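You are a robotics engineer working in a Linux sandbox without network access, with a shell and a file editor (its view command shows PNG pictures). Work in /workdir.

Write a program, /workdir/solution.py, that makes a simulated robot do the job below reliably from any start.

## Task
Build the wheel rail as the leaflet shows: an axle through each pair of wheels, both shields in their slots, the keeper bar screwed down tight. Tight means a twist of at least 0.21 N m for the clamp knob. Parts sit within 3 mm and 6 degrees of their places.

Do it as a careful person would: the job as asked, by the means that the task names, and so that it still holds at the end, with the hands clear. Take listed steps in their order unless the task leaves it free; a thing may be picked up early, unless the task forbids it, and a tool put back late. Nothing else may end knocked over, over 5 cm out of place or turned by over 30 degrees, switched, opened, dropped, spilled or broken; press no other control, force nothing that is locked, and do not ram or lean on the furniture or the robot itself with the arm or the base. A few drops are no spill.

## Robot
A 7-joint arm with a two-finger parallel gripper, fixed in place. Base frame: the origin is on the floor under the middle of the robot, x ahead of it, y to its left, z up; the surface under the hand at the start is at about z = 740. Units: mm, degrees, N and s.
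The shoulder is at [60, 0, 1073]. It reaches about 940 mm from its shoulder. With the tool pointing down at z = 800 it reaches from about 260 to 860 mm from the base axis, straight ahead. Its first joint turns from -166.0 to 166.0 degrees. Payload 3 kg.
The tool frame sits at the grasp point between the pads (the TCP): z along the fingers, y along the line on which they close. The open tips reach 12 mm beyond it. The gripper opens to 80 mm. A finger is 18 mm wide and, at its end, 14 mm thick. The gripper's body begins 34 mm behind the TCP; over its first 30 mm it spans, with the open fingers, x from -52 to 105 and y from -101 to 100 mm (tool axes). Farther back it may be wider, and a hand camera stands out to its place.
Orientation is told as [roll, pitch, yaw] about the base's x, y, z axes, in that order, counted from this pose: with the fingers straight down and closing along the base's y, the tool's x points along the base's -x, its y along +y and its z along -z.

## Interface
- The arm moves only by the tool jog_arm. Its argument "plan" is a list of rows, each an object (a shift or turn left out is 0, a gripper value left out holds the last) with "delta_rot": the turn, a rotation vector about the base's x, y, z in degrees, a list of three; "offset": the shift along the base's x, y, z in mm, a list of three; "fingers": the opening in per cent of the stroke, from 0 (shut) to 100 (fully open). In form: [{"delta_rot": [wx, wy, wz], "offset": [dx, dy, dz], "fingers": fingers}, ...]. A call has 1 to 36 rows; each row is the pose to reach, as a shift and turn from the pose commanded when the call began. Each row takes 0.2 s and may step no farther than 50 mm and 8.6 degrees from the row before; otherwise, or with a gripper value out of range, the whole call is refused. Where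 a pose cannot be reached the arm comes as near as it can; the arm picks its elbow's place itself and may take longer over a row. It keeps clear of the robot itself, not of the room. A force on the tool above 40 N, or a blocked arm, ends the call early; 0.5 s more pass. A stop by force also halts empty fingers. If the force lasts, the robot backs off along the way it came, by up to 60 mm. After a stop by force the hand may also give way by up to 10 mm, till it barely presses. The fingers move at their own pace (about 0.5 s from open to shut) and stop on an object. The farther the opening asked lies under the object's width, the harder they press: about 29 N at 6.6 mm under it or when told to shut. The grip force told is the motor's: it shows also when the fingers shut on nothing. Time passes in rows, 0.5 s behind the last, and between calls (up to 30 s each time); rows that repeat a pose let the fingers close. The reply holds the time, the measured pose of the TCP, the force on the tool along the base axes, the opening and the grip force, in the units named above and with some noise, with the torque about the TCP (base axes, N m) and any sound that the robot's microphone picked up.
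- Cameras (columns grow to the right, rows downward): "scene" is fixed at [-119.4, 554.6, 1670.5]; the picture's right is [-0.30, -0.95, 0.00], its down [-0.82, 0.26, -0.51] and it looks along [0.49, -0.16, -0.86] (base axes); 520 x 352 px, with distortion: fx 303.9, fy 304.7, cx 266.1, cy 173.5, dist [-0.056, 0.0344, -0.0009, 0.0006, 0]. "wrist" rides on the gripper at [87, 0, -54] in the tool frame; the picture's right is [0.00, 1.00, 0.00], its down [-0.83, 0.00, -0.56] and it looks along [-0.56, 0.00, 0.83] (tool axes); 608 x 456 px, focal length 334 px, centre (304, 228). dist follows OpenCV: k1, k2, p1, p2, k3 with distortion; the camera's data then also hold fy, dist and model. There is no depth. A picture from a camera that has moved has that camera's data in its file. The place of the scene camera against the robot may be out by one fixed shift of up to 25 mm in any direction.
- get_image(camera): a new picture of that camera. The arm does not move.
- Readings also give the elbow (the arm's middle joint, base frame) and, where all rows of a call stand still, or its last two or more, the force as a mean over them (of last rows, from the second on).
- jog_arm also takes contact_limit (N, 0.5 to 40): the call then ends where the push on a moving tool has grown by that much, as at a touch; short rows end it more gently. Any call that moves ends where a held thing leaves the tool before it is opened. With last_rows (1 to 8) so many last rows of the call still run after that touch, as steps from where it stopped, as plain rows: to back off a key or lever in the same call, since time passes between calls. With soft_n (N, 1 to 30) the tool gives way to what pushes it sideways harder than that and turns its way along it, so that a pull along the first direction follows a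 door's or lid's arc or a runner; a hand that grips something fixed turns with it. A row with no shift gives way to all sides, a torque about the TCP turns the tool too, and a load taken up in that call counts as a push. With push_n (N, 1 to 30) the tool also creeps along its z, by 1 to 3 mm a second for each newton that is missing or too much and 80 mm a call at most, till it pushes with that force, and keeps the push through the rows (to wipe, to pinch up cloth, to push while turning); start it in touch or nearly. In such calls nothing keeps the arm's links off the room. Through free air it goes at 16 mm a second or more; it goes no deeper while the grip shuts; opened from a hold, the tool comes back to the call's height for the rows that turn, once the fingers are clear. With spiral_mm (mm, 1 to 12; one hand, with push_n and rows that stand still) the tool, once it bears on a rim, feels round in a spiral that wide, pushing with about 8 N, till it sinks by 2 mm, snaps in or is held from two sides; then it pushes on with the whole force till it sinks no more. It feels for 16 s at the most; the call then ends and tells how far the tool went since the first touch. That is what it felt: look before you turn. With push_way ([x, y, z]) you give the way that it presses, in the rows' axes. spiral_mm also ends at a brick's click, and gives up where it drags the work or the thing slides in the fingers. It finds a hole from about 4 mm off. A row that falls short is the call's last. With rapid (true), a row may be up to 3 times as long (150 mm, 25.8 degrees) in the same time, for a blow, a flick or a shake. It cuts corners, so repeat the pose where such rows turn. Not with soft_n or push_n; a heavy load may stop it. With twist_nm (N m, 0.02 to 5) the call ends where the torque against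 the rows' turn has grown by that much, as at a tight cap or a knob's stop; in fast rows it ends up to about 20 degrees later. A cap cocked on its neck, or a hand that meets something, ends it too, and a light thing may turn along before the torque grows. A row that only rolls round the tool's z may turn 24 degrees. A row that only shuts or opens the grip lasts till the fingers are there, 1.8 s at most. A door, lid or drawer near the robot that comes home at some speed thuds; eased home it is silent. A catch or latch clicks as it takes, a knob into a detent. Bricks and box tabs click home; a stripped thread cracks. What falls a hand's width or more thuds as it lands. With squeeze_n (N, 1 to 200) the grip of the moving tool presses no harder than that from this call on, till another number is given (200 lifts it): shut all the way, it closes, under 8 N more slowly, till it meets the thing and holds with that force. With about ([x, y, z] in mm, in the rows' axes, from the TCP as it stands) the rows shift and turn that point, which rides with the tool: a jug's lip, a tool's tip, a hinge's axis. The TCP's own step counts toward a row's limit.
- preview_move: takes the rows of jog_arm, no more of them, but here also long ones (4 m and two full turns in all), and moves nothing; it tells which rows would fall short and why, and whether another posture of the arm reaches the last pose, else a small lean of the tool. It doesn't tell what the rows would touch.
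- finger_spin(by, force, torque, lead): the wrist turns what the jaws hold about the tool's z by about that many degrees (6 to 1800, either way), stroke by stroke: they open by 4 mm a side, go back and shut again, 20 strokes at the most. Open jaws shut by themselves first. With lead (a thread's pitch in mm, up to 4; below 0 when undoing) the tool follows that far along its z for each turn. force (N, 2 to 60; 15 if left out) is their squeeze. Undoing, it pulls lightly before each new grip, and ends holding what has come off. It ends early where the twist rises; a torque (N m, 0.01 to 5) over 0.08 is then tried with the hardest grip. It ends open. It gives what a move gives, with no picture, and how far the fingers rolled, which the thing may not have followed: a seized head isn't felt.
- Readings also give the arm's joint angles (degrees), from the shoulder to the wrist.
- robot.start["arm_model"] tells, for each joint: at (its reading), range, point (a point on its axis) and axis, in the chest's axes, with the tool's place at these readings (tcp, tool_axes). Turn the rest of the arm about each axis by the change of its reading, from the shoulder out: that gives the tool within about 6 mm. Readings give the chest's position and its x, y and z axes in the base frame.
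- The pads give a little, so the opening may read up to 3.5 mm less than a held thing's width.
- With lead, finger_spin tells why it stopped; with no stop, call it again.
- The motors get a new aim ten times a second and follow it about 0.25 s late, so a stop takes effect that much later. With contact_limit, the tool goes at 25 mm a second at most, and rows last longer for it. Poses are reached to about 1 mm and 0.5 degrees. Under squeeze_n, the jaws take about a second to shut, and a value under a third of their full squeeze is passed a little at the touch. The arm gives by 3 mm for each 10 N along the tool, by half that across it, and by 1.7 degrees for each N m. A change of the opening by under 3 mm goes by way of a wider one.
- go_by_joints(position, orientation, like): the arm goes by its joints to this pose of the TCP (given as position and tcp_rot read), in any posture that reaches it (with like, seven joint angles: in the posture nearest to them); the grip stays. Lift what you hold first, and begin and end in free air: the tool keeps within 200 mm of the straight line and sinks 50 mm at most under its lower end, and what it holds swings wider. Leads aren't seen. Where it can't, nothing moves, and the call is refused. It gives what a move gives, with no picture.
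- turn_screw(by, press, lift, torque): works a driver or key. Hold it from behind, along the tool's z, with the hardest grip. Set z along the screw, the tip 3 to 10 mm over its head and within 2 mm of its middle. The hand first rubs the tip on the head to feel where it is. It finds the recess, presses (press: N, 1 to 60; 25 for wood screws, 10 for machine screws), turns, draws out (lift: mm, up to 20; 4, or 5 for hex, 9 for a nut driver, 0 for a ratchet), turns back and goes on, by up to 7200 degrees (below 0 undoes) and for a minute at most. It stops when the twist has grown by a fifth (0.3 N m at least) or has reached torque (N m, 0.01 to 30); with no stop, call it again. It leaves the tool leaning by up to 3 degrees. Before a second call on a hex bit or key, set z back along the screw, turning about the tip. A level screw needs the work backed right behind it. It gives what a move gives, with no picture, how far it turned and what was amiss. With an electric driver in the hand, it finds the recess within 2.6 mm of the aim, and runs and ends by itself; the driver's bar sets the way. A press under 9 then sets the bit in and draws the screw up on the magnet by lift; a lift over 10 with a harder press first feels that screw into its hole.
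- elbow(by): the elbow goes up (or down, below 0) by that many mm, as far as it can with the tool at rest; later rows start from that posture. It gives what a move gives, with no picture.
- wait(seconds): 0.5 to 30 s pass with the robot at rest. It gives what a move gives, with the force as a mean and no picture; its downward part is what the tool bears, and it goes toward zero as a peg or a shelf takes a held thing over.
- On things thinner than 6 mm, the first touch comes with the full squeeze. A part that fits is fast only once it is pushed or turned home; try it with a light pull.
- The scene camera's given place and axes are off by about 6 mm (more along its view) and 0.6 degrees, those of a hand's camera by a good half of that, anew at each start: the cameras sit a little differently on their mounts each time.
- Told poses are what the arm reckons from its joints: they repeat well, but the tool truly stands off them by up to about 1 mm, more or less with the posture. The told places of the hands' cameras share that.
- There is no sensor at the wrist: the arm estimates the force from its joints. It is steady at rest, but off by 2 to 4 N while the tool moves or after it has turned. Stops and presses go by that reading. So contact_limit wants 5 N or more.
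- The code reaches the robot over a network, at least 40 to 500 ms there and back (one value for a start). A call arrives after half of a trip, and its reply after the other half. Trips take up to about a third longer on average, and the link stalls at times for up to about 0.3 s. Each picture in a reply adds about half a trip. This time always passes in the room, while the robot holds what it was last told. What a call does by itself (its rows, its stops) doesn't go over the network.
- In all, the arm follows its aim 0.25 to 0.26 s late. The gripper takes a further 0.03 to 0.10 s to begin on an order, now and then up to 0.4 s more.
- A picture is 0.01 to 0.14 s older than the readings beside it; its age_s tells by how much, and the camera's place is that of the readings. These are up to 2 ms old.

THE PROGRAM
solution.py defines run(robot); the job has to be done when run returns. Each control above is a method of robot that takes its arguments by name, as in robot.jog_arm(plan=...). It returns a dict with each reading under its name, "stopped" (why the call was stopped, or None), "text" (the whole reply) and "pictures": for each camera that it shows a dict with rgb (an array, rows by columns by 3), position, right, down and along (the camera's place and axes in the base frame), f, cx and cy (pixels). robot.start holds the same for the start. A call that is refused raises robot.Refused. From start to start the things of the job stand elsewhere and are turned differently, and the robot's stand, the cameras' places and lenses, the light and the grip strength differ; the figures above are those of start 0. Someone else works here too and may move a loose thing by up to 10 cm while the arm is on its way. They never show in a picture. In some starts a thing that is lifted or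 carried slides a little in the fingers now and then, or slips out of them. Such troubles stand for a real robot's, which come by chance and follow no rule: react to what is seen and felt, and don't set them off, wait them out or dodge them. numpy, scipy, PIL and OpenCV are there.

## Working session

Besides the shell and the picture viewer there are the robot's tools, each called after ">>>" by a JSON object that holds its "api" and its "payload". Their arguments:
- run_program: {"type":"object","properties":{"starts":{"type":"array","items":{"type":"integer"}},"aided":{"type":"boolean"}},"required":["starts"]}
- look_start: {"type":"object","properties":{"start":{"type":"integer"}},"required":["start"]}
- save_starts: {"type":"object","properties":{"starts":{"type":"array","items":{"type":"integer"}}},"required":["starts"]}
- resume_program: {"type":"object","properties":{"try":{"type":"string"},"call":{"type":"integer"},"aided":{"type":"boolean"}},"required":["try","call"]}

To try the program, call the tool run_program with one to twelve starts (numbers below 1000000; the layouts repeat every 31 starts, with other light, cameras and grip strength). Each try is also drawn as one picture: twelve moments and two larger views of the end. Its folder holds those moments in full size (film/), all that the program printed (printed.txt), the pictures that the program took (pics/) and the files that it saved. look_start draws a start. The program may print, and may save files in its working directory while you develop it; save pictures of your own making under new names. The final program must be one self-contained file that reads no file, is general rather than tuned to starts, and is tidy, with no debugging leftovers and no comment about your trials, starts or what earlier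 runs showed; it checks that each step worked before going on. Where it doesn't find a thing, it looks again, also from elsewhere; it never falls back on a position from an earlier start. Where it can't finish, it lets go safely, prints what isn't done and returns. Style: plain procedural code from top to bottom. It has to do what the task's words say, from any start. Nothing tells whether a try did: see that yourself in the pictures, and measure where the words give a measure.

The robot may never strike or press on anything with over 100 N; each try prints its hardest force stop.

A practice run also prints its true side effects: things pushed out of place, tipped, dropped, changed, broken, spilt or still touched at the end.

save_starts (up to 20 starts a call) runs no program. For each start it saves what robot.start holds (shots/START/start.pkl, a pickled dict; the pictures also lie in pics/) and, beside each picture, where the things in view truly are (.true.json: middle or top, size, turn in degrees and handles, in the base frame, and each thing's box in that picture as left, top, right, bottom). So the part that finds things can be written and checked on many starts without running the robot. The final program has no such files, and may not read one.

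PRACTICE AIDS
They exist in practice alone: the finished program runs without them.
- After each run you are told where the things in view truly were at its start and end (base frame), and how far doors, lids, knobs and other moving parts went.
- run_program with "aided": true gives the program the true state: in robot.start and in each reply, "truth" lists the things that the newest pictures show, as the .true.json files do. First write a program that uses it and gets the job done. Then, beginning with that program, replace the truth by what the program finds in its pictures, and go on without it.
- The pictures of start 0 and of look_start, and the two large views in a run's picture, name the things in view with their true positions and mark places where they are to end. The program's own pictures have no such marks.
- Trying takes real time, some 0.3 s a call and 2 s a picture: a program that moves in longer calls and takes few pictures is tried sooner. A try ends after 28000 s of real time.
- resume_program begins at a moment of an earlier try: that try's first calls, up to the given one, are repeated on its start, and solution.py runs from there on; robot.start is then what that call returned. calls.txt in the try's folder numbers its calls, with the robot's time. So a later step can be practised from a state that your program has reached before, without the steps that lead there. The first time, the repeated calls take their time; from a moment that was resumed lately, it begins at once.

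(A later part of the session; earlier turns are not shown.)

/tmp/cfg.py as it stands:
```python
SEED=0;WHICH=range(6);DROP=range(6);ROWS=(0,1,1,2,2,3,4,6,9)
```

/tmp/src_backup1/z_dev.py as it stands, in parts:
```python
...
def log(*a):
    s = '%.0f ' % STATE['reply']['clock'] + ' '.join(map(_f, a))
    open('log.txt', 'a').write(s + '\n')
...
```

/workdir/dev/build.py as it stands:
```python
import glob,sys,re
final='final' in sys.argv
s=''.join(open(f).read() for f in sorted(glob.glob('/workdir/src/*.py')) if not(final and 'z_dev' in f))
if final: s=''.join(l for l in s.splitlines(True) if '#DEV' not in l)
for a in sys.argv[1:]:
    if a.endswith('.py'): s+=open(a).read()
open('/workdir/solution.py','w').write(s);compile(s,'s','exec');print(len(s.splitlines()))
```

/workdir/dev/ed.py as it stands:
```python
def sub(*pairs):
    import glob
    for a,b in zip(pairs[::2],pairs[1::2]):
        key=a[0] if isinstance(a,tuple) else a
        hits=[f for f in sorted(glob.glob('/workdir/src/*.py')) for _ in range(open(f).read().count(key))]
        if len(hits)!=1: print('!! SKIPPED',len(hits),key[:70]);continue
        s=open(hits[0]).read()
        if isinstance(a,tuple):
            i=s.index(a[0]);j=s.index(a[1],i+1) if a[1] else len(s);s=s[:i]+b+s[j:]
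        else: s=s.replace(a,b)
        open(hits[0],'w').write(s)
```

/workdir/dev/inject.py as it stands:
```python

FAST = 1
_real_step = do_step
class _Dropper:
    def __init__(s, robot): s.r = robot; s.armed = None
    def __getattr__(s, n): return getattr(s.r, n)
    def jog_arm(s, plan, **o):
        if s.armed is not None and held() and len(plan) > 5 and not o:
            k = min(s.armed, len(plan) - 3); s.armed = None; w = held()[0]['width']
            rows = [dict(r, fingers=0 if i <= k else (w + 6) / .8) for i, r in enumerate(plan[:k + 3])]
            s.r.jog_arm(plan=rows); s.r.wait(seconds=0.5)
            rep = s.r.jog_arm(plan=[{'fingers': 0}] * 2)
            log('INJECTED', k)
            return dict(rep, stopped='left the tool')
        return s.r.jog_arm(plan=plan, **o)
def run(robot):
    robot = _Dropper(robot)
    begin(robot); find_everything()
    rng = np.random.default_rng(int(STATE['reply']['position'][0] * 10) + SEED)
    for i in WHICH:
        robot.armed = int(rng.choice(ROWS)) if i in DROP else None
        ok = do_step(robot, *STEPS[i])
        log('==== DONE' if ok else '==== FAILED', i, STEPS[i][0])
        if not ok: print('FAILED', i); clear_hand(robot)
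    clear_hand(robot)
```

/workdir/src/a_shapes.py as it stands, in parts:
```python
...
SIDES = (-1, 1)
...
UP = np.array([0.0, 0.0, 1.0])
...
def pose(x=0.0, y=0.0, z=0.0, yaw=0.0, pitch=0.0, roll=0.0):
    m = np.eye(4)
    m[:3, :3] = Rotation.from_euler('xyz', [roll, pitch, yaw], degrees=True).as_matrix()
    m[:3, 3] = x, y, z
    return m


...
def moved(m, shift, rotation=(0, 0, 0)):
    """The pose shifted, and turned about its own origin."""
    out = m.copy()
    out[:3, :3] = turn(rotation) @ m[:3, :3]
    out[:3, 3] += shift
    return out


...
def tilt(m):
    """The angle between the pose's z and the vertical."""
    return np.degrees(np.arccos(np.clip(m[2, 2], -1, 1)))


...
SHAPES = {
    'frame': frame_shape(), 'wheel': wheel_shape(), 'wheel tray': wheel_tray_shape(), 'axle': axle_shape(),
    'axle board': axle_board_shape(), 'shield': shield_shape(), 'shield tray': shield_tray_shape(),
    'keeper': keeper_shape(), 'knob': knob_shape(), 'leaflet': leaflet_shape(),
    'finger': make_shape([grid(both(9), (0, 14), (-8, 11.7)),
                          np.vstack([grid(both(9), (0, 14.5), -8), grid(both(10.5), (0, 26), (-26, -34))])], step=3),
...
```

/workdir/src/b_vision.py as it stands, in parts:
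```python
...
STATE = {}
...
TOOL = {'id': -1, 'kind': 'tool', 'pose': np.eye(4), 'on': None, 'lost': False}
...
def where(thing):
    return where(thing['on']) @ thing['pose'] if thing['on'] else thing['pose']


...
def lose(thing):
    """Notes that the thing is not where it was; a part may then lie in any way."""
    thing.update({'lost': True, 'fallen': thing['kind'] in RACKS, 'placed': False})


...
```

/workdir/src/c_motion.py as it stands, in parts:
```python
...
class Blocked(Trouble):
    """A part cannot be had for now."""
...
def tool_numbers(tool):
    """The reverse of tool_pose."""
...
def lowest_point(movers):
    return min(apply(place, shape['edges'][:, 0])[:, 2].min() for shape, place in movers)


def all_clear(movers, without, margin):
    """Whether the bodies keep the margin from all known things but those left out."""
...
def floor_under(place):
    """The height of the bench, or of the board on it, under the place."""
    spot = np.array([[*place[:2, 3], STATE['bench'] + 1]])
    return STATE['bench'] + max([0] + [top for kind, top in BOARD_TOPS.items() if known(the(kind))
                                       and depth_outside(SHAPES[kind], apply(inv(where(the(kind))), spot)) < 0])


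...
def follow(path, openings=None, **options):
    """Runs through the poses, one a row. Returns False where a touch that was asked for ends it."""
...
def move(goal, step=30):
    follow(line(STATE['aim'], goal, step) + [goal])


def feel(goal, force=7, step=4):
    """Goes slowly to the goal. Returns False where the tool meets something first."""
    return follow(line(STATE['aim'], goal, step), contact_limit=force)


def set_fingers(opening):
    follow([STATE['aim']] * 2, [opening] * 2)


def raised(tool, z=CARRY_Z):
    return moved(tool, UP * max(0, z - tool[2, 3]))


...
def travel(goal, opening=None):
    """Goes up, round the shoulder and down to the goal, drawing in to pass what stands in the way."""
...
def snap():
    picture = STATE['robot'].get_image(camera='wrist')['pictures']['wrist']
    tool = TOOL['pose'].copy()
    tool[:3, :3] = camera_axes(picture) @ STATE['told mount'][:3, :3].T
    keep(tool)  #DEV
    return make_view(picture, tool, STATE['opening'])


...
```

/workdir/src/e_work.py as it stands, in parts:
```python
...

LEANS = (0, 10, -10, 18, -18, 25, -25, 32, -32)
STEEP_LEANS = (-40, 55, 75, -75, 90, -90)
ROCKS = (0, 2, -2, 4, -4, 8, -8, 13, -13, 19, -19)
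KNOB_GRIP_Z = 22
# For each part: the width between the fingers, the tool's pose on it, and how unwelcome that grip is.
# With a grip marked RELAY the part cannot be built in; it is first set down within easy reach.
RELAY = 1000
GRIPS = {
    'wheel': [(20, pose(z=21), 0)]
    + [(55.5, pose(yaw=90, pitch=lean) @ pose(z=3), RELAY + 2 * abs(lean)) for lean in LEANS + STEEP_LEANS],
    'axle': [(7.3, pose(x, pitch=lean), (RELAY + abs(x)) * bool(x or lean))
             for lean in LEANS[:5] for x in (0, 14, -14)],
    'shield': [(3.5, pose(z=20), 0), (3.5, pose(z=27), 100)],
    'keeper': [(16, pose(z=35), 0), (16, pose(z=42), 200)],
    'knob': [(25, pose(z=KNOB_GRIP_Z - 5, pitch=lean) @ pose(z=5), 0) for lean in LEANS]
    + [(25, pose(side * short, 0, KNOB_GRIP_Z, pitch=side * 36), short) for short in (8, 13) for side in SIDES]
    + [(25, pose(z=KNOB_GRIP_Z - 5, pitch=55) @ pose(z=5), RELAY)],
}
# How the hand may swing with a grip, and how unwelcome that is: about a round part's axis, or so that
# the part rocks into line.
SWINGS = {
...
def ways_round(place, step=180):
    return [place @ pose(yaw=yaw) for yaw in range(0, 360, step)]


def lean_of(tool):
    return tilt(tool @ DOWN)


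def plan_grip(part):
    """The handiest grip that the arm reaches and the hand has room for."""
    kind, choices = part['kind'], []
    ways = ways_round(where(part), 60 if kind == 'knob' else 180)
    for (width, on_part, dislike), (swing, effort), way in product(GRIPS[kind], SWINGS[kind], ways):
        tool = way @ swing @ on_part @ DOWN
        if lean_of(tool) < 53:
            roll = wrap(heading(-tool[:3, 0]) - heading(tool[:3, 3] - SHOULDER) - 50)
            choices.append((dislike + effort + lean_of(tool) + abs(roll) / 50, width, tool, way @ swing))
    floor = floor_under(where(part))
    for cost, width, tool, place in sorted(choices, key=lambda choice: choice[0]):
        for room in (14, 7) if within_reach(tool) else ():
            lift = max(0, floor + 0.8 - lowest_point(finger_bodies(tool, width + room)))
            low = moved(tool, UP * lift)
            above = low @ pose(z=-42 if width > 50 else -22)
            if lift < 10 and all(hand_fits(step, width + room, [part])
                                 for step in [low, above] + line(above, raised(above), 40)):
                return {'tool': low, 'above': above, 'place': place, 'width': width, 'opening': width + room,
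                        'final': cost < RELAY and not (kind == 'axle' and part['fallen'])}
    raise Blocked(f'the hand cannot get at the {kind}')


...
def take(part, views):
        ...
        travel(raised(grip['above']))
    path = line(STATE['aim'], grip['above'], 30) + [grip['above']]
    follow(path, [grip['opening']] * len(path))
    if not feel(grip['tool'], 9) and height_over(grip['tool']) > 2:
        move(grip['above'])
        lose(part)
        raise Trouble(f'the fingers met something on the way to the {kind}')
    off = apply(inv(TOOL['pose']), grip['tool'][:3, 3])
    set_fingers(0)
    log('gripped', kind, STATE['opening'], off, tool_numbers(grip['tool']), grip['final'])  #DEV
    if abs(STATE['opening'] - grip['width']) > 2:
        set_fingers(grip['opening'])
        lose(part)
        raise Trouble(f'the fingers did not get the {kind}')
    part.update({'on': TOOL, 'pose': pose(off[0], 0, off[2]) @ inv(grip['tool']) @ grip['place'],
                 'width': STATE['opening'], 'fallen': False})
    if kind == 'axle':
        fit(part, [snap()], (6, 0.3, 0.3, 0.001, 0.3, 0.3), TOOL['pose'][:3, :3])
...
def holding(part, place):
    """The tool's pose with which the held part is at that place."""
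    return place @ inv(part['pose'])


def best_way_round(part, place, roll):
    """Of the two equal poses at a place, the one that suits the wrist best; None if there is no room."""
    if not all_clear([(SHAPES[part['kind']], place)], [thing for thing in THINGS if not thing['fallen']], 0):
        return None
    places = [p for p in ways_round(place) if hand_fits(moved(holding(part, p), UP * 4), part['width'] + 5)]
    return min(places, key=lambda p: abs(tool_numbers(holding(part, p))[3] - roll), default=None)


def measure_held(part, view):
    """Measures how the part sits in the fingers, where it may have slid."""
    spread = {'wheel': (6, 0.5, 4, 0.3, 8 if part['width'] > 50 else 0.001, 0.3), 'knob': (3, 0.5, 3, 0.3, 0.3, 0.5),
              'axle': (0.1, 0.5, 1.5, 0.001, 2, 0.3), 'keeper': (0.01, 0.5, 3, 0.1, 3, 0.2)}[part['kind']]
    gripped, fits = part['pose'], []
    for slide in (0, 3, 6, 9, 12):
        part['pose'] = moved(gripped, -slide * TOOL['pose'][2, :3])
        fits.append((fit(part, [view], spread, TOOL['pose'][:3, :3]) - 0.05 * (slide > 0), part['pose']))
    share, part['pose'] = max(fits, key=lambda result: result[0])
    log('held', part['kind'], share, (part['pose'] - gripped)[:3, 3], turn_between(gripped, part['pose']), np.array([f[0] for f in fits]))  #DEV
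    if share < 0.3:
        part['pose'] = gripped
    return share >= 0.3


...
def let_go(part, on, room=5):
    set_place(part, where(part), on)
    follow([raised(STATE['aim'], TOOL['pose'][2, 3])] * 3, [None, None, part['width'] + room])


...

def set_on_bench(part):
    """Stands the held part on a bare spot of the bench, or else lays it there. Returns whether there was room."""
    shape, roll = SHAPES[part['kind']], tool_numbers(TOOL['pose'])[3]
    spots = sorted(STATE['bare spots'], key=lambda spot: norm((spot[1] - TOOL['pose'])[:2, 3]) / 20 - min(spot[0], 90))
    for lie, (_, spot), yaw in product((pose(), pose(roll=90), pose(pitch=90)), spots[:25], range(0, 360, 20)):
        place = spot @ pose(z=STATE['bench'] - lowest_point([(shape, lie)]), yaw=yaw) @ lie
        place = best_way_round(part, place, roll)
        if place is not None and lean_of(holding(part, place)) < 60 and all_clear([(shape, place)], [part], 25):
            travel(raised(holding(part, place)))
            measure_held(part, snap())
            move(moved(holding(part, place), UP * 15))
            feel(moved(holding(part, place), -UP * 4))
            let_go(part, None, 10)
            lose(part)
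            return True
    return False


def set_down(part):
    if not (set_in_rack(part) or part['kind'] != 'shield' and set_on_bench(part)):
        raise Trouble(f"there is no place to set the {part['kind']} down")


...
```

```bash
cd /workdir; cat > dev/ev.sh <<'E'
grep "sought\|TROUBLE\|gripped\|====\|INJ\|leant" $1/log.txt | cut -c1-${2:-120}
E
sh dev/ev.sh runs/022_start10
```

```text
40 gripped wheel 19.80 [-0.44 -0.05 -0.15] [523.0 80.1 799.9 79.7 0.00 -0.00] True
41 INJECTED 8
48 TROUBLE the wheel has slipped out of the fingers [401.5 483.1 882.1 180.0 0.00 -48.0] 0.00
56 sought wheel True [400.2 484.2 783.4 -0.49 0.00 132.7]
62 ==== DONE 0 wheel
71 gripped wheel 19.60 [0.14 0.42 0.35] [545.3 89.2 799.9 71.0 0.00 -0.00] True
73 INJECTED 9
79 TROUBLE the wheel has slipped out of the fingers [372.7 457.2 882.0 179.8 -0.20 -48.6] 0.00
97 sought wheel True [394.8 603.2 749.7 -89.0 0.00 -161.1]
109 gripped wheel 55.20 [-0.02 -0.62 0.83] [690.7 61.0 754.6 2.72 -1.35 15.7] False
128 sought wheel True [327.8 652.3 749.4 -88.2 -0.00 168.8]
140 gripped wheel 55.10 [-0.39 -0.29 0.04] [704.8 67.7 754.2 41.2 9.62 -10.6] False
156 sought wheel True [328.9 652.2 749.1 88.5 0.00 5.51]
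168 gripped wheel 54.90 [0.12 -0.30 0.05] [704.9 67.6 754.0 43.0 9.80 -10.4] False
184 sought wheel True [328.2 652.5 748.4 88.8 0.00 5.45]
196 gripped wheel 55.20 [0.67 0.06 0.20] [704.9 67.6 754.0 42.7 9.83 -10.7] False
213 sought wheel True [328.1 653.1 748.3 88.7 0.00 24.1]
226 gripped wheel 55.00 [-0.19 0.19 0.41] [705.6 67.6 754.2 54.3 11.7 -8.61] False
242 sought wheel True [328.7 652.0 749.3 88.2 0.00 -7.15]
254 gripped wheel 55.00 [-0.45 0.01 0.21] [704.8 67.6 754.3 45.2 10.4 -9.77] False
271 sought wheel True [328.0 652.4 750.1 88.7 0.00 -6.22]
282 gripped wheel 55.00 [-0.02 -0.05 0.25] [705.0 67.6 754.2 46.2 10.5 -9.80] False
298 sought wheel True [328.8 652.4 748.9 88.5 0.00 40.0]
312 gripped wheel 54.90 [-0.05 0.02 0.30] [704.9 67.6 754.2 47.2 10.6 -9.40] False
329 sought wheel True [328.2 652.8 748.7 88.5 0.00 45.9]
340 gripped wheel 55.20 [0.14 0.41 0.17] [705.3 67.6 754.1 53.6 11.5 -8.67] False
357 sought wheel True [328.3 652.1 750.0 88.4 0.00 12.8]
368 gripped wheel 54.90 [0.15 0.59 0.29] [705.0 67.6 754.5 49.9 11.3 -8.75] False
385 sought wheel True [327.6 652.7 748.8 88.4 0.00 -6.14]
397 gripped wheel 0.00 [0.06 0.45 0.54] [704.8 67.7 754.2 46.3 10.5 -9.67] False
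398 TROUBLE the fingers did not get the wheel [327.6 652.1 754.5 179.8 14.1 -65.9] 69.50
398 ==== FAILED 1 wheel
408 gripped wheel 19.80 [-0.10 0.04 -0.35] [584.2 79.0 799.9 80.9 -0.00 -0.00] True
410 INJECTED 1
415 TROUBLE the wheel has slipped out of the fingers [214.1 562.5 881.8 179.9 0.00 -23.9] 0.00
423 sought wheel False [169.7 574.4 778.9 0.00 -0.00 -20.0]
435 gripped wheel 19.60 [0.14 -0.09 0.30] [585.0 79.2 800.1 81.7 -0.00 -0.00] True
447 ==== DONE 2 wheel
455 gripped wheel 19.80 [0.25 0.26 0.06] [604.0 87.3 799.9 73.0 -0.00 -0.00] True
457 INJECTED 9
463 TROUBLE the wheel has slipped out of the fingers [389.9 437.1 881.4 -179.9 0.20 -45.3] 0.00
492 sought wheel True [349.1 742.8 749.5 88.3 0.00 -18.0]
512 gripped wheel 55.10 [0.15 -0.11 0.14] [796.3 68.9 756.2 108.7 -47.4 -14.0] False
533 sought wheel True [326.2 683.3 769.0 -0.07 0.00 58.5]
543 gripped wheel 19.60 [0.41 0.04 -0.17] [733.3 68.7 790.0 -10.3 -0.16 -0.03] True
555 ==== DONE 3 wheel
563 gripped wheel 19.80 [-0.00 -0.01 0.35] [645.8 78.2 799.9 81.7 -0.00 -0.00] True
564 INJECTED 6
570 TROUBLE the wheel has slipped out of the fingers [392.4 504.6 881.7 -179.8 0.20 -37.3] 0.00
588 sought wheel True [448.5 577.0 750.6 -89.3 0.00 5.49]
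604 gripped wheel 55.10 [0.17 0.62 1.36] [695.1 56.1 755.3 144.1 -7.27 -12.8] False
626 sought wheel True [328.9 653.7 760.8 64.5 0.00 -13.5]
641 gripped wheel 55.10 [0.42 0.02 -0.12] [704.9 67.6 763.2 188.7 5.94 -38.9] False
712 gripped wheel 19.80 [0.12 0.28 0.05] [541.5 89.3 800.0 71.0 -0.00 -0.00] True
725 ==== DONE 4 wheel
733 gripped wheel 19.80 [-0.05 -0.21 0.15] [660.3 85.8 799.9 74.8 -0.00 -0.00] True
734 INJECTED 6
740 TROUBLE the wheel has slipped out of the fingers [322.3 538.3 881.9 179.9 0.10 -33.6] 0.00
758 sought wheel True [235.5 529.4 750.6 -88.8 -0.00 90.4]
773 gripped wheel 55.20 [0.30 0.14 0.33] [558.2 71.7 754.5 63.6 -12.3 6.83] False
782 TROUBLE a move fell short (stopped in row 5: the force on the tool passed its limit at 40 N (the readings are from a
787 TROUBLE a move fell short (stopped in row 5: the force on the tool passed its limit at 40 N (the readings are from a
787 TROUBLE the hand has no room to put the wheel in [329.0 651.3 773.8 -179.9 -13.7 149.9] 55.40
802 sought wheel True [328.8 656.4 748.9 88.2 0.00 34.0]
814 gripped wheel 55.00 [-0.25 0.29 0.19] [709.0 67.7 754.1 48.0 10.5 -9.60] False
830 sought wheel True [330.7 655.3 754.8 78.3 0.00 -60.7]
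849 gripped wheel 55.10 [-0.06 0.04 0.23] [709.1 67.7 754.1 -23.3 -4.40 -11.3] False
866 sought wheel True [328.2 652.8 748.2 88.9 -0.00 36.8]
878 gripped wheel 55.00 [0.18 -0.24 0.56] [705.3 67.6 754.1 51.1 11.3 -9.28] False
894 sought wheel True [328.3 652.7 748.8 -88.2 0.00 161.3]
908 gripped wheel 55.00 [-0.14 0.39 0.47] [705.2 67.6 754.6 48.3 11.0 -8.77] False
924 sought wheel True [327.8 652.3 748.9 88.0 0.00 -13.9]
938 gripped wheel 55.20 [0.08 0.29 0.47] [704.8 67.6 754.5 53.6 11.8 -7.84] False
954 sought wheel True [328.4 651.6 749.9 87.9 0.00 0.26]
966 gripped wheel 54.90 [-0.52 0.17 0.41] [704.4 67.6 754.5 37.5 9.00 -10.5] False
982 sought wheel True [327.9 653.2 748.8 88.2 0.00 -0.65]
995 gripped wheel 55.20 [0.12 -0.54 0.02] [705.5 67.7 754.3 51.3 11.4 -8.74] False
1012 sought wheel True [328.7 652.3 749.2 88.2 0.00 -10.1]
1023 gripped wheel 54.90 [0.08 -0.30 0.14] [705.0 67.6 754.3 42.2 9.66 -9.90] False
1033 ==== FAILED 5 wheel
```

View /workdir/runs/022_start10/film.png

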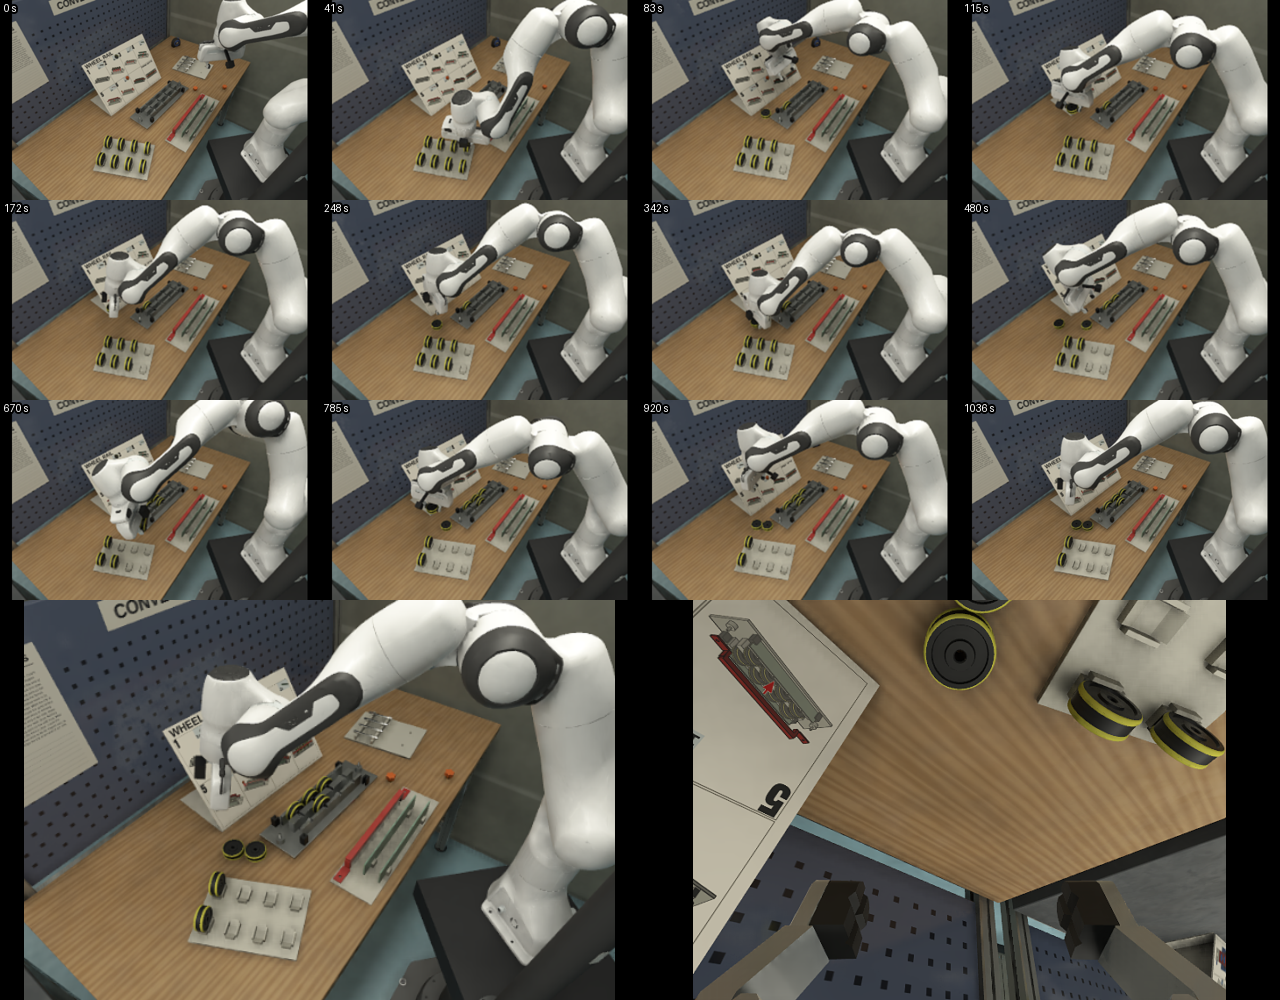

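```bash
cd /workdir; for r in 10 12; do grep -B9 -A2 "did not get" runs/022_start$r/log.txt | cut -c1-230; done; sh dev/ev.sh runs/022_start12 | head -12; sh dev/ev.sh runs/022_start12 | tail -6; awk '$1>640 && $1<713' runs/022_start10/log.txt | grep -v "    \.\|fallen\|pic" | cut -c1-150 | head -20
```

```text
385 sought wheel True [327.6 652.7 748.8 88.4 0.00 -6.14]
391     . 9  [332.6 643.3 881.7] [0.16 0.03 -0.30] [0.10 -0.21 -0.11] [-2.0, -1.0, -0.7] -0.13 69.90 0.00 [48, 37, 19, 99, -1, 36, -49] 
391   pic 74
391 measure wheel 0.84 0.84 [-0.15 0.01 0.05 0.86 0.17 0.18]
393     . 4  [332.1 642.0 794.6] [-0.02 -0.61 -0.27] [-0.12 -0.10 0.12] [-2.3, -0.5, -1.4] -0.18 69.90 0.00 [49, 46, 18, 98, -3, 28, -50] 
396     . 11 {'contact_limit': 9} [328.2 652.1 754.7] [0.44 0.11 0.54] [-0.12 -0.10 0.12] [2.1, 0.4, 0.1] 0.15 69.90 0.10 [51, 52, 17, 94, -4, 26, -49] 
397     . 2  [327.6 652.1 754.5] [-0.29 0.08 0.18] [-0.08 -0.07 0.09] [1.7, 0.7, -0.3] 0.10 0.00 31.50 [51, 52, 17, 94, -4, 26, -49] 
397 gripped wheel 0.00 [0.06 0.45 0.54] [704.8 67.7 754.2 46.3 10.5 -9.67] False
398     . 2  [327.6 652.1 754.5] [-0.20 0.06 0.12] [-0.06 -0.05 0.06] [1.5, 0.6, 0.0] 0.11 69.50 0.00 [51, 52, 17, 94, -4, 26, -49] 
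398 TROUBLE the fingers did not get the wheel [327.6 652.1 754.5 179.8 14.1 -65.9] 69.50
398   pic 75
398 ==== FAILED 1 wheel
74     . 21  [211.8 524.2 881.9] [-0.22 0.22 -0.10] [0.16 0.15 0.09] [-3.6, 1.9, -1.0] 0.04 69.90 0.00 [43, 26, 25, 113, 12, 60, -152] 
74   pic 18
74 measure wheel 0.82 0.84 [-0.05 0.44 0.13 0.57 0.04 -0.81]
81     . 26  [219.4 529.8 882.3] [0.04 0.26 0.30] [0.12 -0.09 0.12] [0.8, 1.2, -1.2] -0.10 69.90 0.00 [65, 33, -1, 99, 27, 81, 18] 
82     . 5  [219.5 529.5 791.0] [0.14 -0.04 -0.07] [-0.00 0.07 -0.28] [1.1, 1.3, -0.3] 0.13 69.90 0.00 [64, 43, 0, 98, 28, 74, 15] 
85     . 11 {'contact_limit': 9} [193.2 519.1 760.2] [-0.15 0.40 0.27] [-0.06 0.02 -0.22] [-0.2, -0.1, -1.2] -0.09 69.90 0.10 [65, 44, 1, 102, 29, 69, 14] 
86     . 2  [193.5 518.3 760.4] [0.19 -0.52 0.39] [-0.04 0.01 -0.15] [-0.4, 0.8, -2.4] -0.09 0.00 32.00 [65, 44, 1, 102, 29, 69, 14] 
86 gripped wheel 0.00 [-0.09 -0.45 0.21] [535.6 75.6 759.9 -42.2 33.6 25.4] False
88     . 2  [193.5 518.3 760.4] [0.14 -0.36 0.27] [-0.03 0.01 -0.11] [-0.4, 0.9, -2.2] -0.08 69.40 0.10 [65, 44, 1, 102, 29, 69, 14] 
88 TROUBLE the fingers did not get the wheel [193.5 518.3 760.4 170.5 -41.3 -143.3] 69.40
88   pic 19
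91     . 12  [316.5 575.7 920.8] [-0.18 -0.03 0.05] [-0.18 0.08 0.11] [-0.8, -1.3, -0.9] -0.04 80.10 0.00 [67, 40, -1, 78, 1, 87, 0] 
41 gripped wheel 19.80 [-0.04 -0.30 0.02] [579.6 74.9 799.0 84.3 0.00 0.00] True
42 INJECTED 2
48 TROUBLE the wheel has slipped out of the fingers [285.2 581.5 882.0 180.0 -0.10 -28.9] 0.00
66 sought wheel True [191.5 517.7 754.3 -79.6 -0.00 -14.8]
86 gripped wheel 0.00 [-0.09 -0.45 0.21] [535.6 75.6 759.9 -42.2 33.6 25.4] False
88 TROUBLE the fingers did not get the wheel [193.5 518.3 760.4 170.5 -41.3 -143.3] 69.40
95 sought wheel True [164.4 471.8 750.6 -88.0 0.00 161.3]
111 gripped wheel 55.10 [-0.64 -0.63 -0.31] [481.8 77.7 755.0 129.4 -38.4 -29.7] False
132 sought wheel True [17.2 648.9 767.8 0.04 0.00 -61.1]
141 gripped wheel 19.50 [0.11 -0.21 0.56] [650.2 93.8 788.7 24.9 0.07 -0.29] True
153 ==== DONE 0 wheel
161 gripped wheel 19.80 [-0.10 0.01 -0.17] [595.2 83.3 799.0 75.8 0.00 0.00] True
434 gripped wheel 19.50 [-0.16 -0.16 0.22] [715.7 80.9 799.0 79.9 -0.00 0.00] True
436 INJECTED 9
442 TROUBLE the wheel has slipped out of the fingers [495.0 527.4 882.2 179.9 0.20 -43.5] 0.00
488 TROUBLE the wheel is nowhere to be seen [12.8 427.5 1100.4 171.6 -20.0 -82.3] 80.10
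498 gripped wheel 19.50 [0.38 -0.44 0.20] [765.3 73.5 799.0 85.7 -0.00 0.00] True
510 ==== DONE 5 wheel
641 gripped wheel 55.10 [0.42 0.02 -0.12] [704.9 67.6 763.2 188.7 5.94 -38.9] False
646 held wheel 1.00 [-3.50 -0.14 2.44] [-0.00 0.26 -0.00] [1.00 0.95 0.66 0.63 0.31]
646 measure wheel tray 0.71 1.00 [0.99 0.67 -0.00 0.00 -0.00 -0.10]
648 entry [-4.82 0.18 -10.9 -0.12 0.16 0.16]
649 lowered 0.00 8.18
656 lowered 1.20 8.38
662 lowered 2 8.28
668 lowered 3 8.38
672 straightened [29.8, 31.4, 55.1, 107.5, -18.7, 80.2, -156.0] [65.0, 20.2, 14.8, 108.0, -1.1, 77.4, -169.2]
678 held wheel 1.00 [-0.00 0.00 0.08] [-0.00 0.42 -0.00] [1.00 0.95 0.95 0.65 0.35]
678 measure wheel tray 0.74 0.96 [-1.02 -1.12 0.00 -0.00 -0.00 0.20]
680 entry [-4.44 -0.47 -10.7 0.20 0.09 -0.20]
681 lowered 0.00 8.75
688 lowered 1.20 8.55
694 lowered 2 8.65
701 lowered 3 -0.05
707 measure wheel tray 0.74 1.00 [0.70 -3.35 0.00 -0.00 0.00 0.32]
707 measure wheel 0.96 0.92 [1.48 0.18 0.03 -0.00 0.00 -0.11]
712 gripped wheel 19.80 [0.12 0.28 0.05] [541.5 89.3 800.0 71.0 -0.00 -0.00] True
```

```bash
cd /workdir; cat > /tmp/e.py <<'E'
exec(open('dev/ed.py').read())
sub(
"""def plan_grip(part):
    \"\"\"The handiest grip that the arm reaches and the hand has room for.\"\"\"
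    kind, choices = part['kind'], []
    ways = ways_round(where(part), 60 if kind == 'knob' else 180)
""","""def best_grip(part, lying, most=np.inf):
    \"\"\"The handiest grip on the part, as it lies, that the arm reaches and the hand has room for; else None.\"\"\"
    kind, choices = part['kind'], []
    ways = ways_round(lying, 60 if kind == 'knob' else 180)
""",
"        if lean_of(tool) < 53:","        if dislike < most and lean_of(tool) < 53:",
"    floor = floor_under(where(part))\n","    floor = floor_under(lying)\n",
"""    raise Blocked(f'the hand cannot get at the {kind}')
""","""    return None


def plan_grip(part):
    grip = best_grip(part, where(part))
    if grip is None:
        raise Blocked(f"the hand cannot get at the {part['kind']}")
    return grip
""",
("LEANS = (0, 10","# How the hand may swing"),
'''LEANS = (0, 10, -10, 18, -18, 25, -25, 32, -32)
ROCKS = (0, 2, -2, 4, -4, 8, -8, 13, -13, 19, -19)
KNOB_GRIP_Z = 22
# For each part: the width between the fingers, the tool's pose on it, and how unwelcome that grip is.
# From RELAY on, the part cannot be built in with the grip, only stood up within easy reach;
# from LAY on, it can only be laid down there.
RELAY, LAY = 1000, 2000
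GRIPS = {
    'wheel': [(20, pose(z=21), 0)]
    + [(55.5, pose(yaw=90, pitch=lean) @ pose(z=3), RELAY + 2 * abs(lean)) for lean in LEANS + (-40, 55)]
    + [(55.5, pose(yaw=90, pitch=lean) @ pose(z=3), LAY) for lean in (90, -90, 72, -72)],
    'axle': [(7.3, pose(x, pitch=lean), (RELAY + abs(x)) * bool(x or lean))
             for lean in LEANS[:5] for x in (0, 14, -14)],
    'shield': [(3.5, pose(z=20), 0), (3.5, pose(z=27), 100)],
    'keeper': [(16, pose(z=35), 0), (16, pose(z=42), 200)],
    'knob': [(25, pose(z=17, pitch=lean) @ pose(z=KNOB_GRIP_Z - 17), 0) for lean in LEANS]
    + [(25, pose(side * short, 0, KNOB_GRIP_Z, pitch=side * 36), short) for short in (8, 13) for side in SIDES]
    + [(25, pose(z=17, pitch=55) @ pose(z=5), RELAY), (25, pose(z=17, pitch=145) @ pose(z=5), LAY)],
}
''',
("def set_on_bench(part):","def set_down"),'''def resting_places(part):
    """Places on the bench for the held part: standing, or else lying where it can be had to be stood up."""
    shape, roll = SHAPES[part['kind']], tool_numbers(TOOL['pose'])[3]
    spots = sorted(STATE['bare spots'], key=lambda spot: norm((spot[1] - TOOL['pose'])[:2, 3]) / 20 - min(spot[0], 90))
    for lie, (_, spot) in product((pose(), pose(roll=90), pose(pitch=90)), spots[:40]):
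        for yaw in range(0, 360, 20):
            place = spot @ pose(z=STATE['bench'] - lowest_point([(shape, lie)]), yaw=yaw) @ lie
            place = best_way_round(part, place, roll)
            if place is not None and lean_of(holding(part, place)) < 60 and all_clear([(shape, place)], [part], 25):
                if tilt(lie) == 0 or best_grip(part, place, LAY):
                    yield place
                break


def set_on_bench(part):
    """Sets the held part on a bare spot of the bench. Returns whether there was one."""
    place = next(resting_places(part), None)
    if place is None:
        return False
    travel(raised(holding(part, place)))
    measure_held(part, snap())
    move(moved(holding(part, place), UP * 30))
    feel(moved(holding(part, place), -UP * 4))
    let_go(part, None, 10)
    lose(part)
    return True


''',
"""    spread = {'wheel': (6, 0.5, 4, 0.3, 8 if part['width'] > 50 else 0.001, 0.3), 'knob': (3, 0.5, 3, 0.3, 0.3, 0.5),
              'axle': (0.1, 0.5, 1.5, 0.001, 2, 0.3), 'keeper': (0.01, 0.5, 3, 0.1, 3, 0.2)}[part['kind']]
""","""    spread = {'wheel': (0.1, 0.5, 3, 0.3, 6, 0.3) if part['width'] > 50 else (6, 0.5, 4, 0.3, 0.001, 0.3),
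              'axle': (0.1, 0.5, 1.5, 0.001, 2, 0.3), 'keeper': (0.01, 0.5, 3, 0.1, 3, 0.2),
              'knob': (3, 0.5, 3, 0.3, 0.3, 0.5)}[part['kind']]
""",
"""def set_fingers(opening):
    follow([STATE['aim']] * 2, [opening] * 2)
""","""def set_fingers(opening, **options):
    follow([STATE['aim']] * 2, [opening] * 2, **options)
""",
"""    set_fingers(0)
    log('gripped'""","""    if grip['width'] > 50:
        set_fingers(0, squeeze_n=7)
    set_fingers(0, squeeze_n=200)
    log('gripped'""",
)
E
python /tmp/e.py; echo "SEED=0;WHICH=(0,1,2,3,8,9,10,11);DROP=(8,9,10,11);ROWS=(1,2,2,3,3,4,5,6,9)" > /tmp/cfg.py; python dev/build.py dev/inject.py /tmp/cfg.py
```

```text
1680
```

>>> {"api": "run_program", "payload": {"starts": [11,22,24]}}

```text
start 11: the program ran to its end; ended at 767 s after 516 calls; force stops 0; side effects: none; picture: runs/023_start11/film.png
truly, at the start (base frame, mm): wheel rail frame middle [463.0, 520.0, 764.0], turned -34.0 degrees; rail wheel middle [76.0, 634.0, 779.0], turned -40.0 degrees; rail wheel middle [143.0, 577.0, 779.0], turned -40.0 degrees; rail wheel middle [116.0, 681.0, 779.0], turned -40.0 degrees; rail wheel middle [183.0, 624.0, 779.0], turned -40.0 degrees; rail wheel middle [156.0, 729.0, 779.0], turned -40.0 degrees; rail wheel middle [223.0, 672.0, 779.0], turned -40.0 degrees; rail wheel middle [196.0, 776.0, 779.0], turned -40.0 degrees; rail wheel middle [263.0, 719.0, 779.0], turned -40.0 degrees; steel axle middle [605.0, 267.0, 766.0], turned -54.0 degrees; steel axle middle [630.0, 231.0, 766.0], turned -54.0 degrees; steel axle middle [656.0, 195.0, 766.0], turned -54.0 degrees; steel axle middle [681.0, 159.0, 766.0], turned -54.0 degrees; side shield middle [291.0, 357.0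, 768.0], turned -46.0 degrees; side shield middle [321.0, 386.0, 768.0], turned -46.0 degrees; keeper bar middle [352.0, 417.0, 764.0], turned -46.0 degrees
truly, at the end (base frame, mm): wheel rail frame middle [463.0, 520.0, 764.0], turned -34.0 degrees; rail wheel middle [371.0, 557.0, 783.0], turned -34.0 degrees; rail wheel middle [393.0, 590.0, 783.0], turned -34.0 degrees; rail wheel middle [426.0, 522.0, 783.0], turned -34.0 degrees; rail wheel middle [448.0, 555.0, 783.0], turned -34.0 degrees; rail wheel middle [156.0, 729.0, 779.0], turned -40.0 degrees; rail wheel middle [223.0, 672.0, 779.0], turned -40.0 degrees; rail wheel middle [196.0, 776.0, 779.0], turned -40.0 degrees; rail wheel middle [263.0, 719.0, 779.0], turned -40.0 degrees; steel axle middle [383.0, 573.0, 784.0], turned -34.0 degrees; steel axle middle [436.0, 538.0, 784.0], turned 146.0 degrees; steel axle middle [449.0, 425.0, 751.0], turned -27.0 degrees; steel axle middle [432.0, 440.0, 752.0], turned -54.0 degrees; side shield middle [291.0, 357.0, 768.0], turned -46.0 degrees; side shield middle [321.0, 386.0, 768.0], turned -46.0 degrees; keeper bar middle [352.0, 417.0, 764.0], turned -46.0 degrees
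Trouble: the axle has slipped out of the fingers.
Trouble: the axle has slipped out of the fingers.
Trouble: the axle has slipped out of the fingers.
Trouble: the fingers did not get the axle's tail.
Trouble: a place to look at is out of reach.
Trouble: the axle does not go into the first wheel.
Trouble: the axle has slipped out of the fingers.
Trouble: the fingers met something on the way to the axle.
Trouble: the fingers met something on the way to the axle.
Trouble: the fingers met something on the way to the axle.
Trouble: the fingers met something on the way to the axle.
Trouble: the fingers met something on the way to the axle.
Trouble: the fingers met something on the way to the axle.
Trouble: the fingers met something on the way to the axle.
FAILED 10
Trouble: the fingers met something on the way to the axle.
Trouble: the fingers met something on the way to the axle.
Trouble: the fingers met something on the way to the axle.
Trouble: the fingers met something on the way to the axle.
Trouble: the fingers met something on the way to the axle.
Trouble: the fingers met something on the way to the axle.
Trouble: the fingers met something on the way to the axle.
Trouble: the fingers met something on the way to the axle.
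Trouble: the fingers met something on the way to the axle.
Trouble: the fingers met something on the way to the axle.
Trouble: the fingers met something on the way to the axle.
Trouble: the fingers met something on the way to the axle.
FAILED 11

start 22: the program ran to its end; ended at 790 s after 435 calls; force stops 0; side effects: none; picture: runs/023_start22/film.png
truly, at the start (base frame, mm): wheel rail frame middle [485.0, 383.0, 764.0], turned -34.0 degrees; rail wheel middle [156.0, 596.0, 779.0], turned -27.0 degrees; rail wheel middle [235.0, 556.0, 779.0], turned -27.0 degrees; rail wheel middle [184.0, 652.0, 779.0], turned -27.0 degrees; rail wheel middle [263.0, 612.0, 779.0], turned -27.0 degrees; rail wheel middle [212.0, 707.0, 779.0], turned -27.0 degrees; rail wheel middle [291.0, 667.0, 779.0], turned -27.0 degrees; rail wheel middle [240.0, 762.0, 779.0], turned -27.0 degrees; rail wheel middle [319.0, 722.0, 779.0], turned -27.0 degrees; steel axle middle [666.0, 179.0, 766.0], turned -25.0 degrees; steel axle middle [706.0, 160.0, 766.0], turned -25.0 degrees; steel axle middle [745.0, 141.0, 766.0], turned -25.0 degrees; steel axle middle [785.0, 122.0, 766.0], turned -25.0 degrees; side shield middle [285.0, 219.0, 768.0], turned -46.0 degrees; side shield middle [316.0, 248.0, 768.0], turned -46.0 degrees; keeper bar middle [347.0, 279.0, 764.0], turned -46.0 degrees
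truly, at the end (base frame, mm): wheel rail frame middle [485.0, 383.0, 764.0], turned -34.0 degrees; rail wheel middle [396.0, 421.0, 783.0], turned -34.0 degrees; rail wheel middle [418.0, 454.0, 783.0], turned -34.0 degrees; rail wheel middle [448.0, 385.0, 783.0], turned -34.0 degrees; rail wheel middle [471.0, 418.0, 783.0], turned -34.0 degrees; rail wheel middle [212.0, 707.0, 779.0], turned -27.0 degrees; rail wheel middle [291.0, 667.0, 779.0], turned -27.0 degrees; rail wheel middle [240.0, 762.0, 779.0], turned -27.0 degrees; rail wheel middle [319.0, 722.0, 779.0], turned -27.0 degrees; steel axle middle [407.0, 438.0, 784.0], turned -34.0 degrees; steel axle middle [459.0, 401.0, 784.0], turned -34.0 degrees; steel axle middle [540.0, 265.0, 767.0], turned -173.0 degrees; steel axle middle [581.0, 259.0, 784.0], turned -32.0 degrees; side shield middle [285.0, 219.0, 768.0], turned -46.0 degrees; side shield middle [316.0, 248.0, 768.0], turned -46.0 degrees; keeper bar middle [347.0, 279.0, 764.0], turned -46.0 degrees
Trouble: the axle has slipped out of the fingers.
Trouble: the axle has slipped out of the fingers.
Trouble: the axle has slipped out of the fingers.
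Trouble: the fingers did not get the axle's tail.
Trouble: the axle has slipped out of the fingers.
Trouble: the fingers did not get the axle's tail.
Trouble: the fingers did not get the axle's tail.
Trouble: the axle has slipped out of the fingers.
Trouble: a place to look at is out of reach.
Trouble: the fingers did not get the axle's tail.
FAILED 10
Trouble: a place to look at is out of reach.
Trouble: the axle has slipped out of the fingers.
Trouble: the hand cannot get at the axle.
FAILED 11

start 24: the program ran to its end; ended at 845 s after 490 calls; force stops 0; side effects: none; picture: runs/023_start24/film.png
truly, at the start (base frame, mm): wheel rail frame middle [391.0, 574.0, 764.0], turned -51.0 degrees; rail wheel middle [-3.0, 777.0, 779.0], turned -70.0 degrees; rail wheel middle [27.0, 694.0, 779.0], turned -70.0 degrees; rail wheel middle [56.0, 798.0, 779.0], turned -70.0 degrees; rail wheel middle [85.0, 715.0, 779.0], turned -70.0 degrees; rail wheel middle [114.0, 818.0, 779.0], turned -70.0 degrees; rail wheel middle [144.0, 735.0, 779.0], turned -70.0 degrees; rail wheel middle [173.0, 839.0, 779.0], turned -70.0 degrees; rail wheel middle [202.0, 756.0, 779.0], turned -70.0 degrees; steel axle middle [492.0, 278.0, 766.0], turned -30.0 degrees; steel axle middle [530.0, 256.0, 766.0], turned -30.0 degrees; steel axle middle [569.0, 234.0, 766.0], turned -30.0 degrees; steel axle middle [607.0, 212.0, 766.0], turned -30.0 degrees; side shield middle [208.0, 357.0, 768.0], turned -43.0 degrees; side shield middle [237.0, 387.0, 768.0], turned -43.0 degrees; keeper bar middle [267.0, 420.0, 764.0], turned -43.0 degrees
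truly, at the end (base frame, mm): wheel rail frame middle [391.0, 574.0, 764.0], turned -51.0 degrees; rail wheel middle [-3.0, 777.0, 779.0], turned -70.0 degrees; rail wheel middle [346.0, 661.0, 783.0], turned -51.0 degrees; rail wheel middle [56.0, 798.0, 779.0], turned -70.0 degrees; rail wheel middle [316.0, 636.0, 783.0], turned -51.0 degrees; rail wheel middle [114.0, 818.0, 779.0], turned -70.0 degrees; rail wheel middle [387.0, 612.0, 783.0], turned -51.0 degrees; rail wheel middle [173.0, 839.0, 779.0], turned -70.0 degrees; rail wheel middle [356.0, 587.0, 783.0], turned -51.0 degrees; steel axle middle [370.0, 598.0, 784.0], turned 129.0 degrees; steel axle middle [361.0, 429.0, 744.0], turned 54.0 degrees; steel axle middle [397.0, 456.0, 765.0], turned -47.0 degrees; side shield middle [208.0, 357.0, 768.0], turned -43.0 degrees; side shield middle [237.0, 387.0, 768.0], turned -43.0 degrees; keeper bar middle [267.0, 420.0, 764.0], turned -43.0 degrees; clamp knob middle [482.0, 124.0, 759.0], turned -71.0 degrees
Trouble: the axle has slipped out of the fingers.
Trouble: the axle has slipped out of the fingers.
Trouble: the axle has slipped out of the fingers.
Trouble: the axle has slipped out of the fingers.
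Trouble: the fingers did not get the axle's tail.
Trouble: the axle is nowhere to be seen.
Trouble: the axle does not go into the first wheel.
Trouble: the axle has slid in the fingers.
Trouble: the fingers did not get the axle's tail.
Trouble: the axle is nowhere to be seen.
FAILED 10
Trouble: the axle has slipped out of the fingers.
Trouble: the fingers did not get the axle's tail.
Trouble: the hand cannot get at the axle.
Trouble: the axle is nowhere to be seen.
FAILED 11
```

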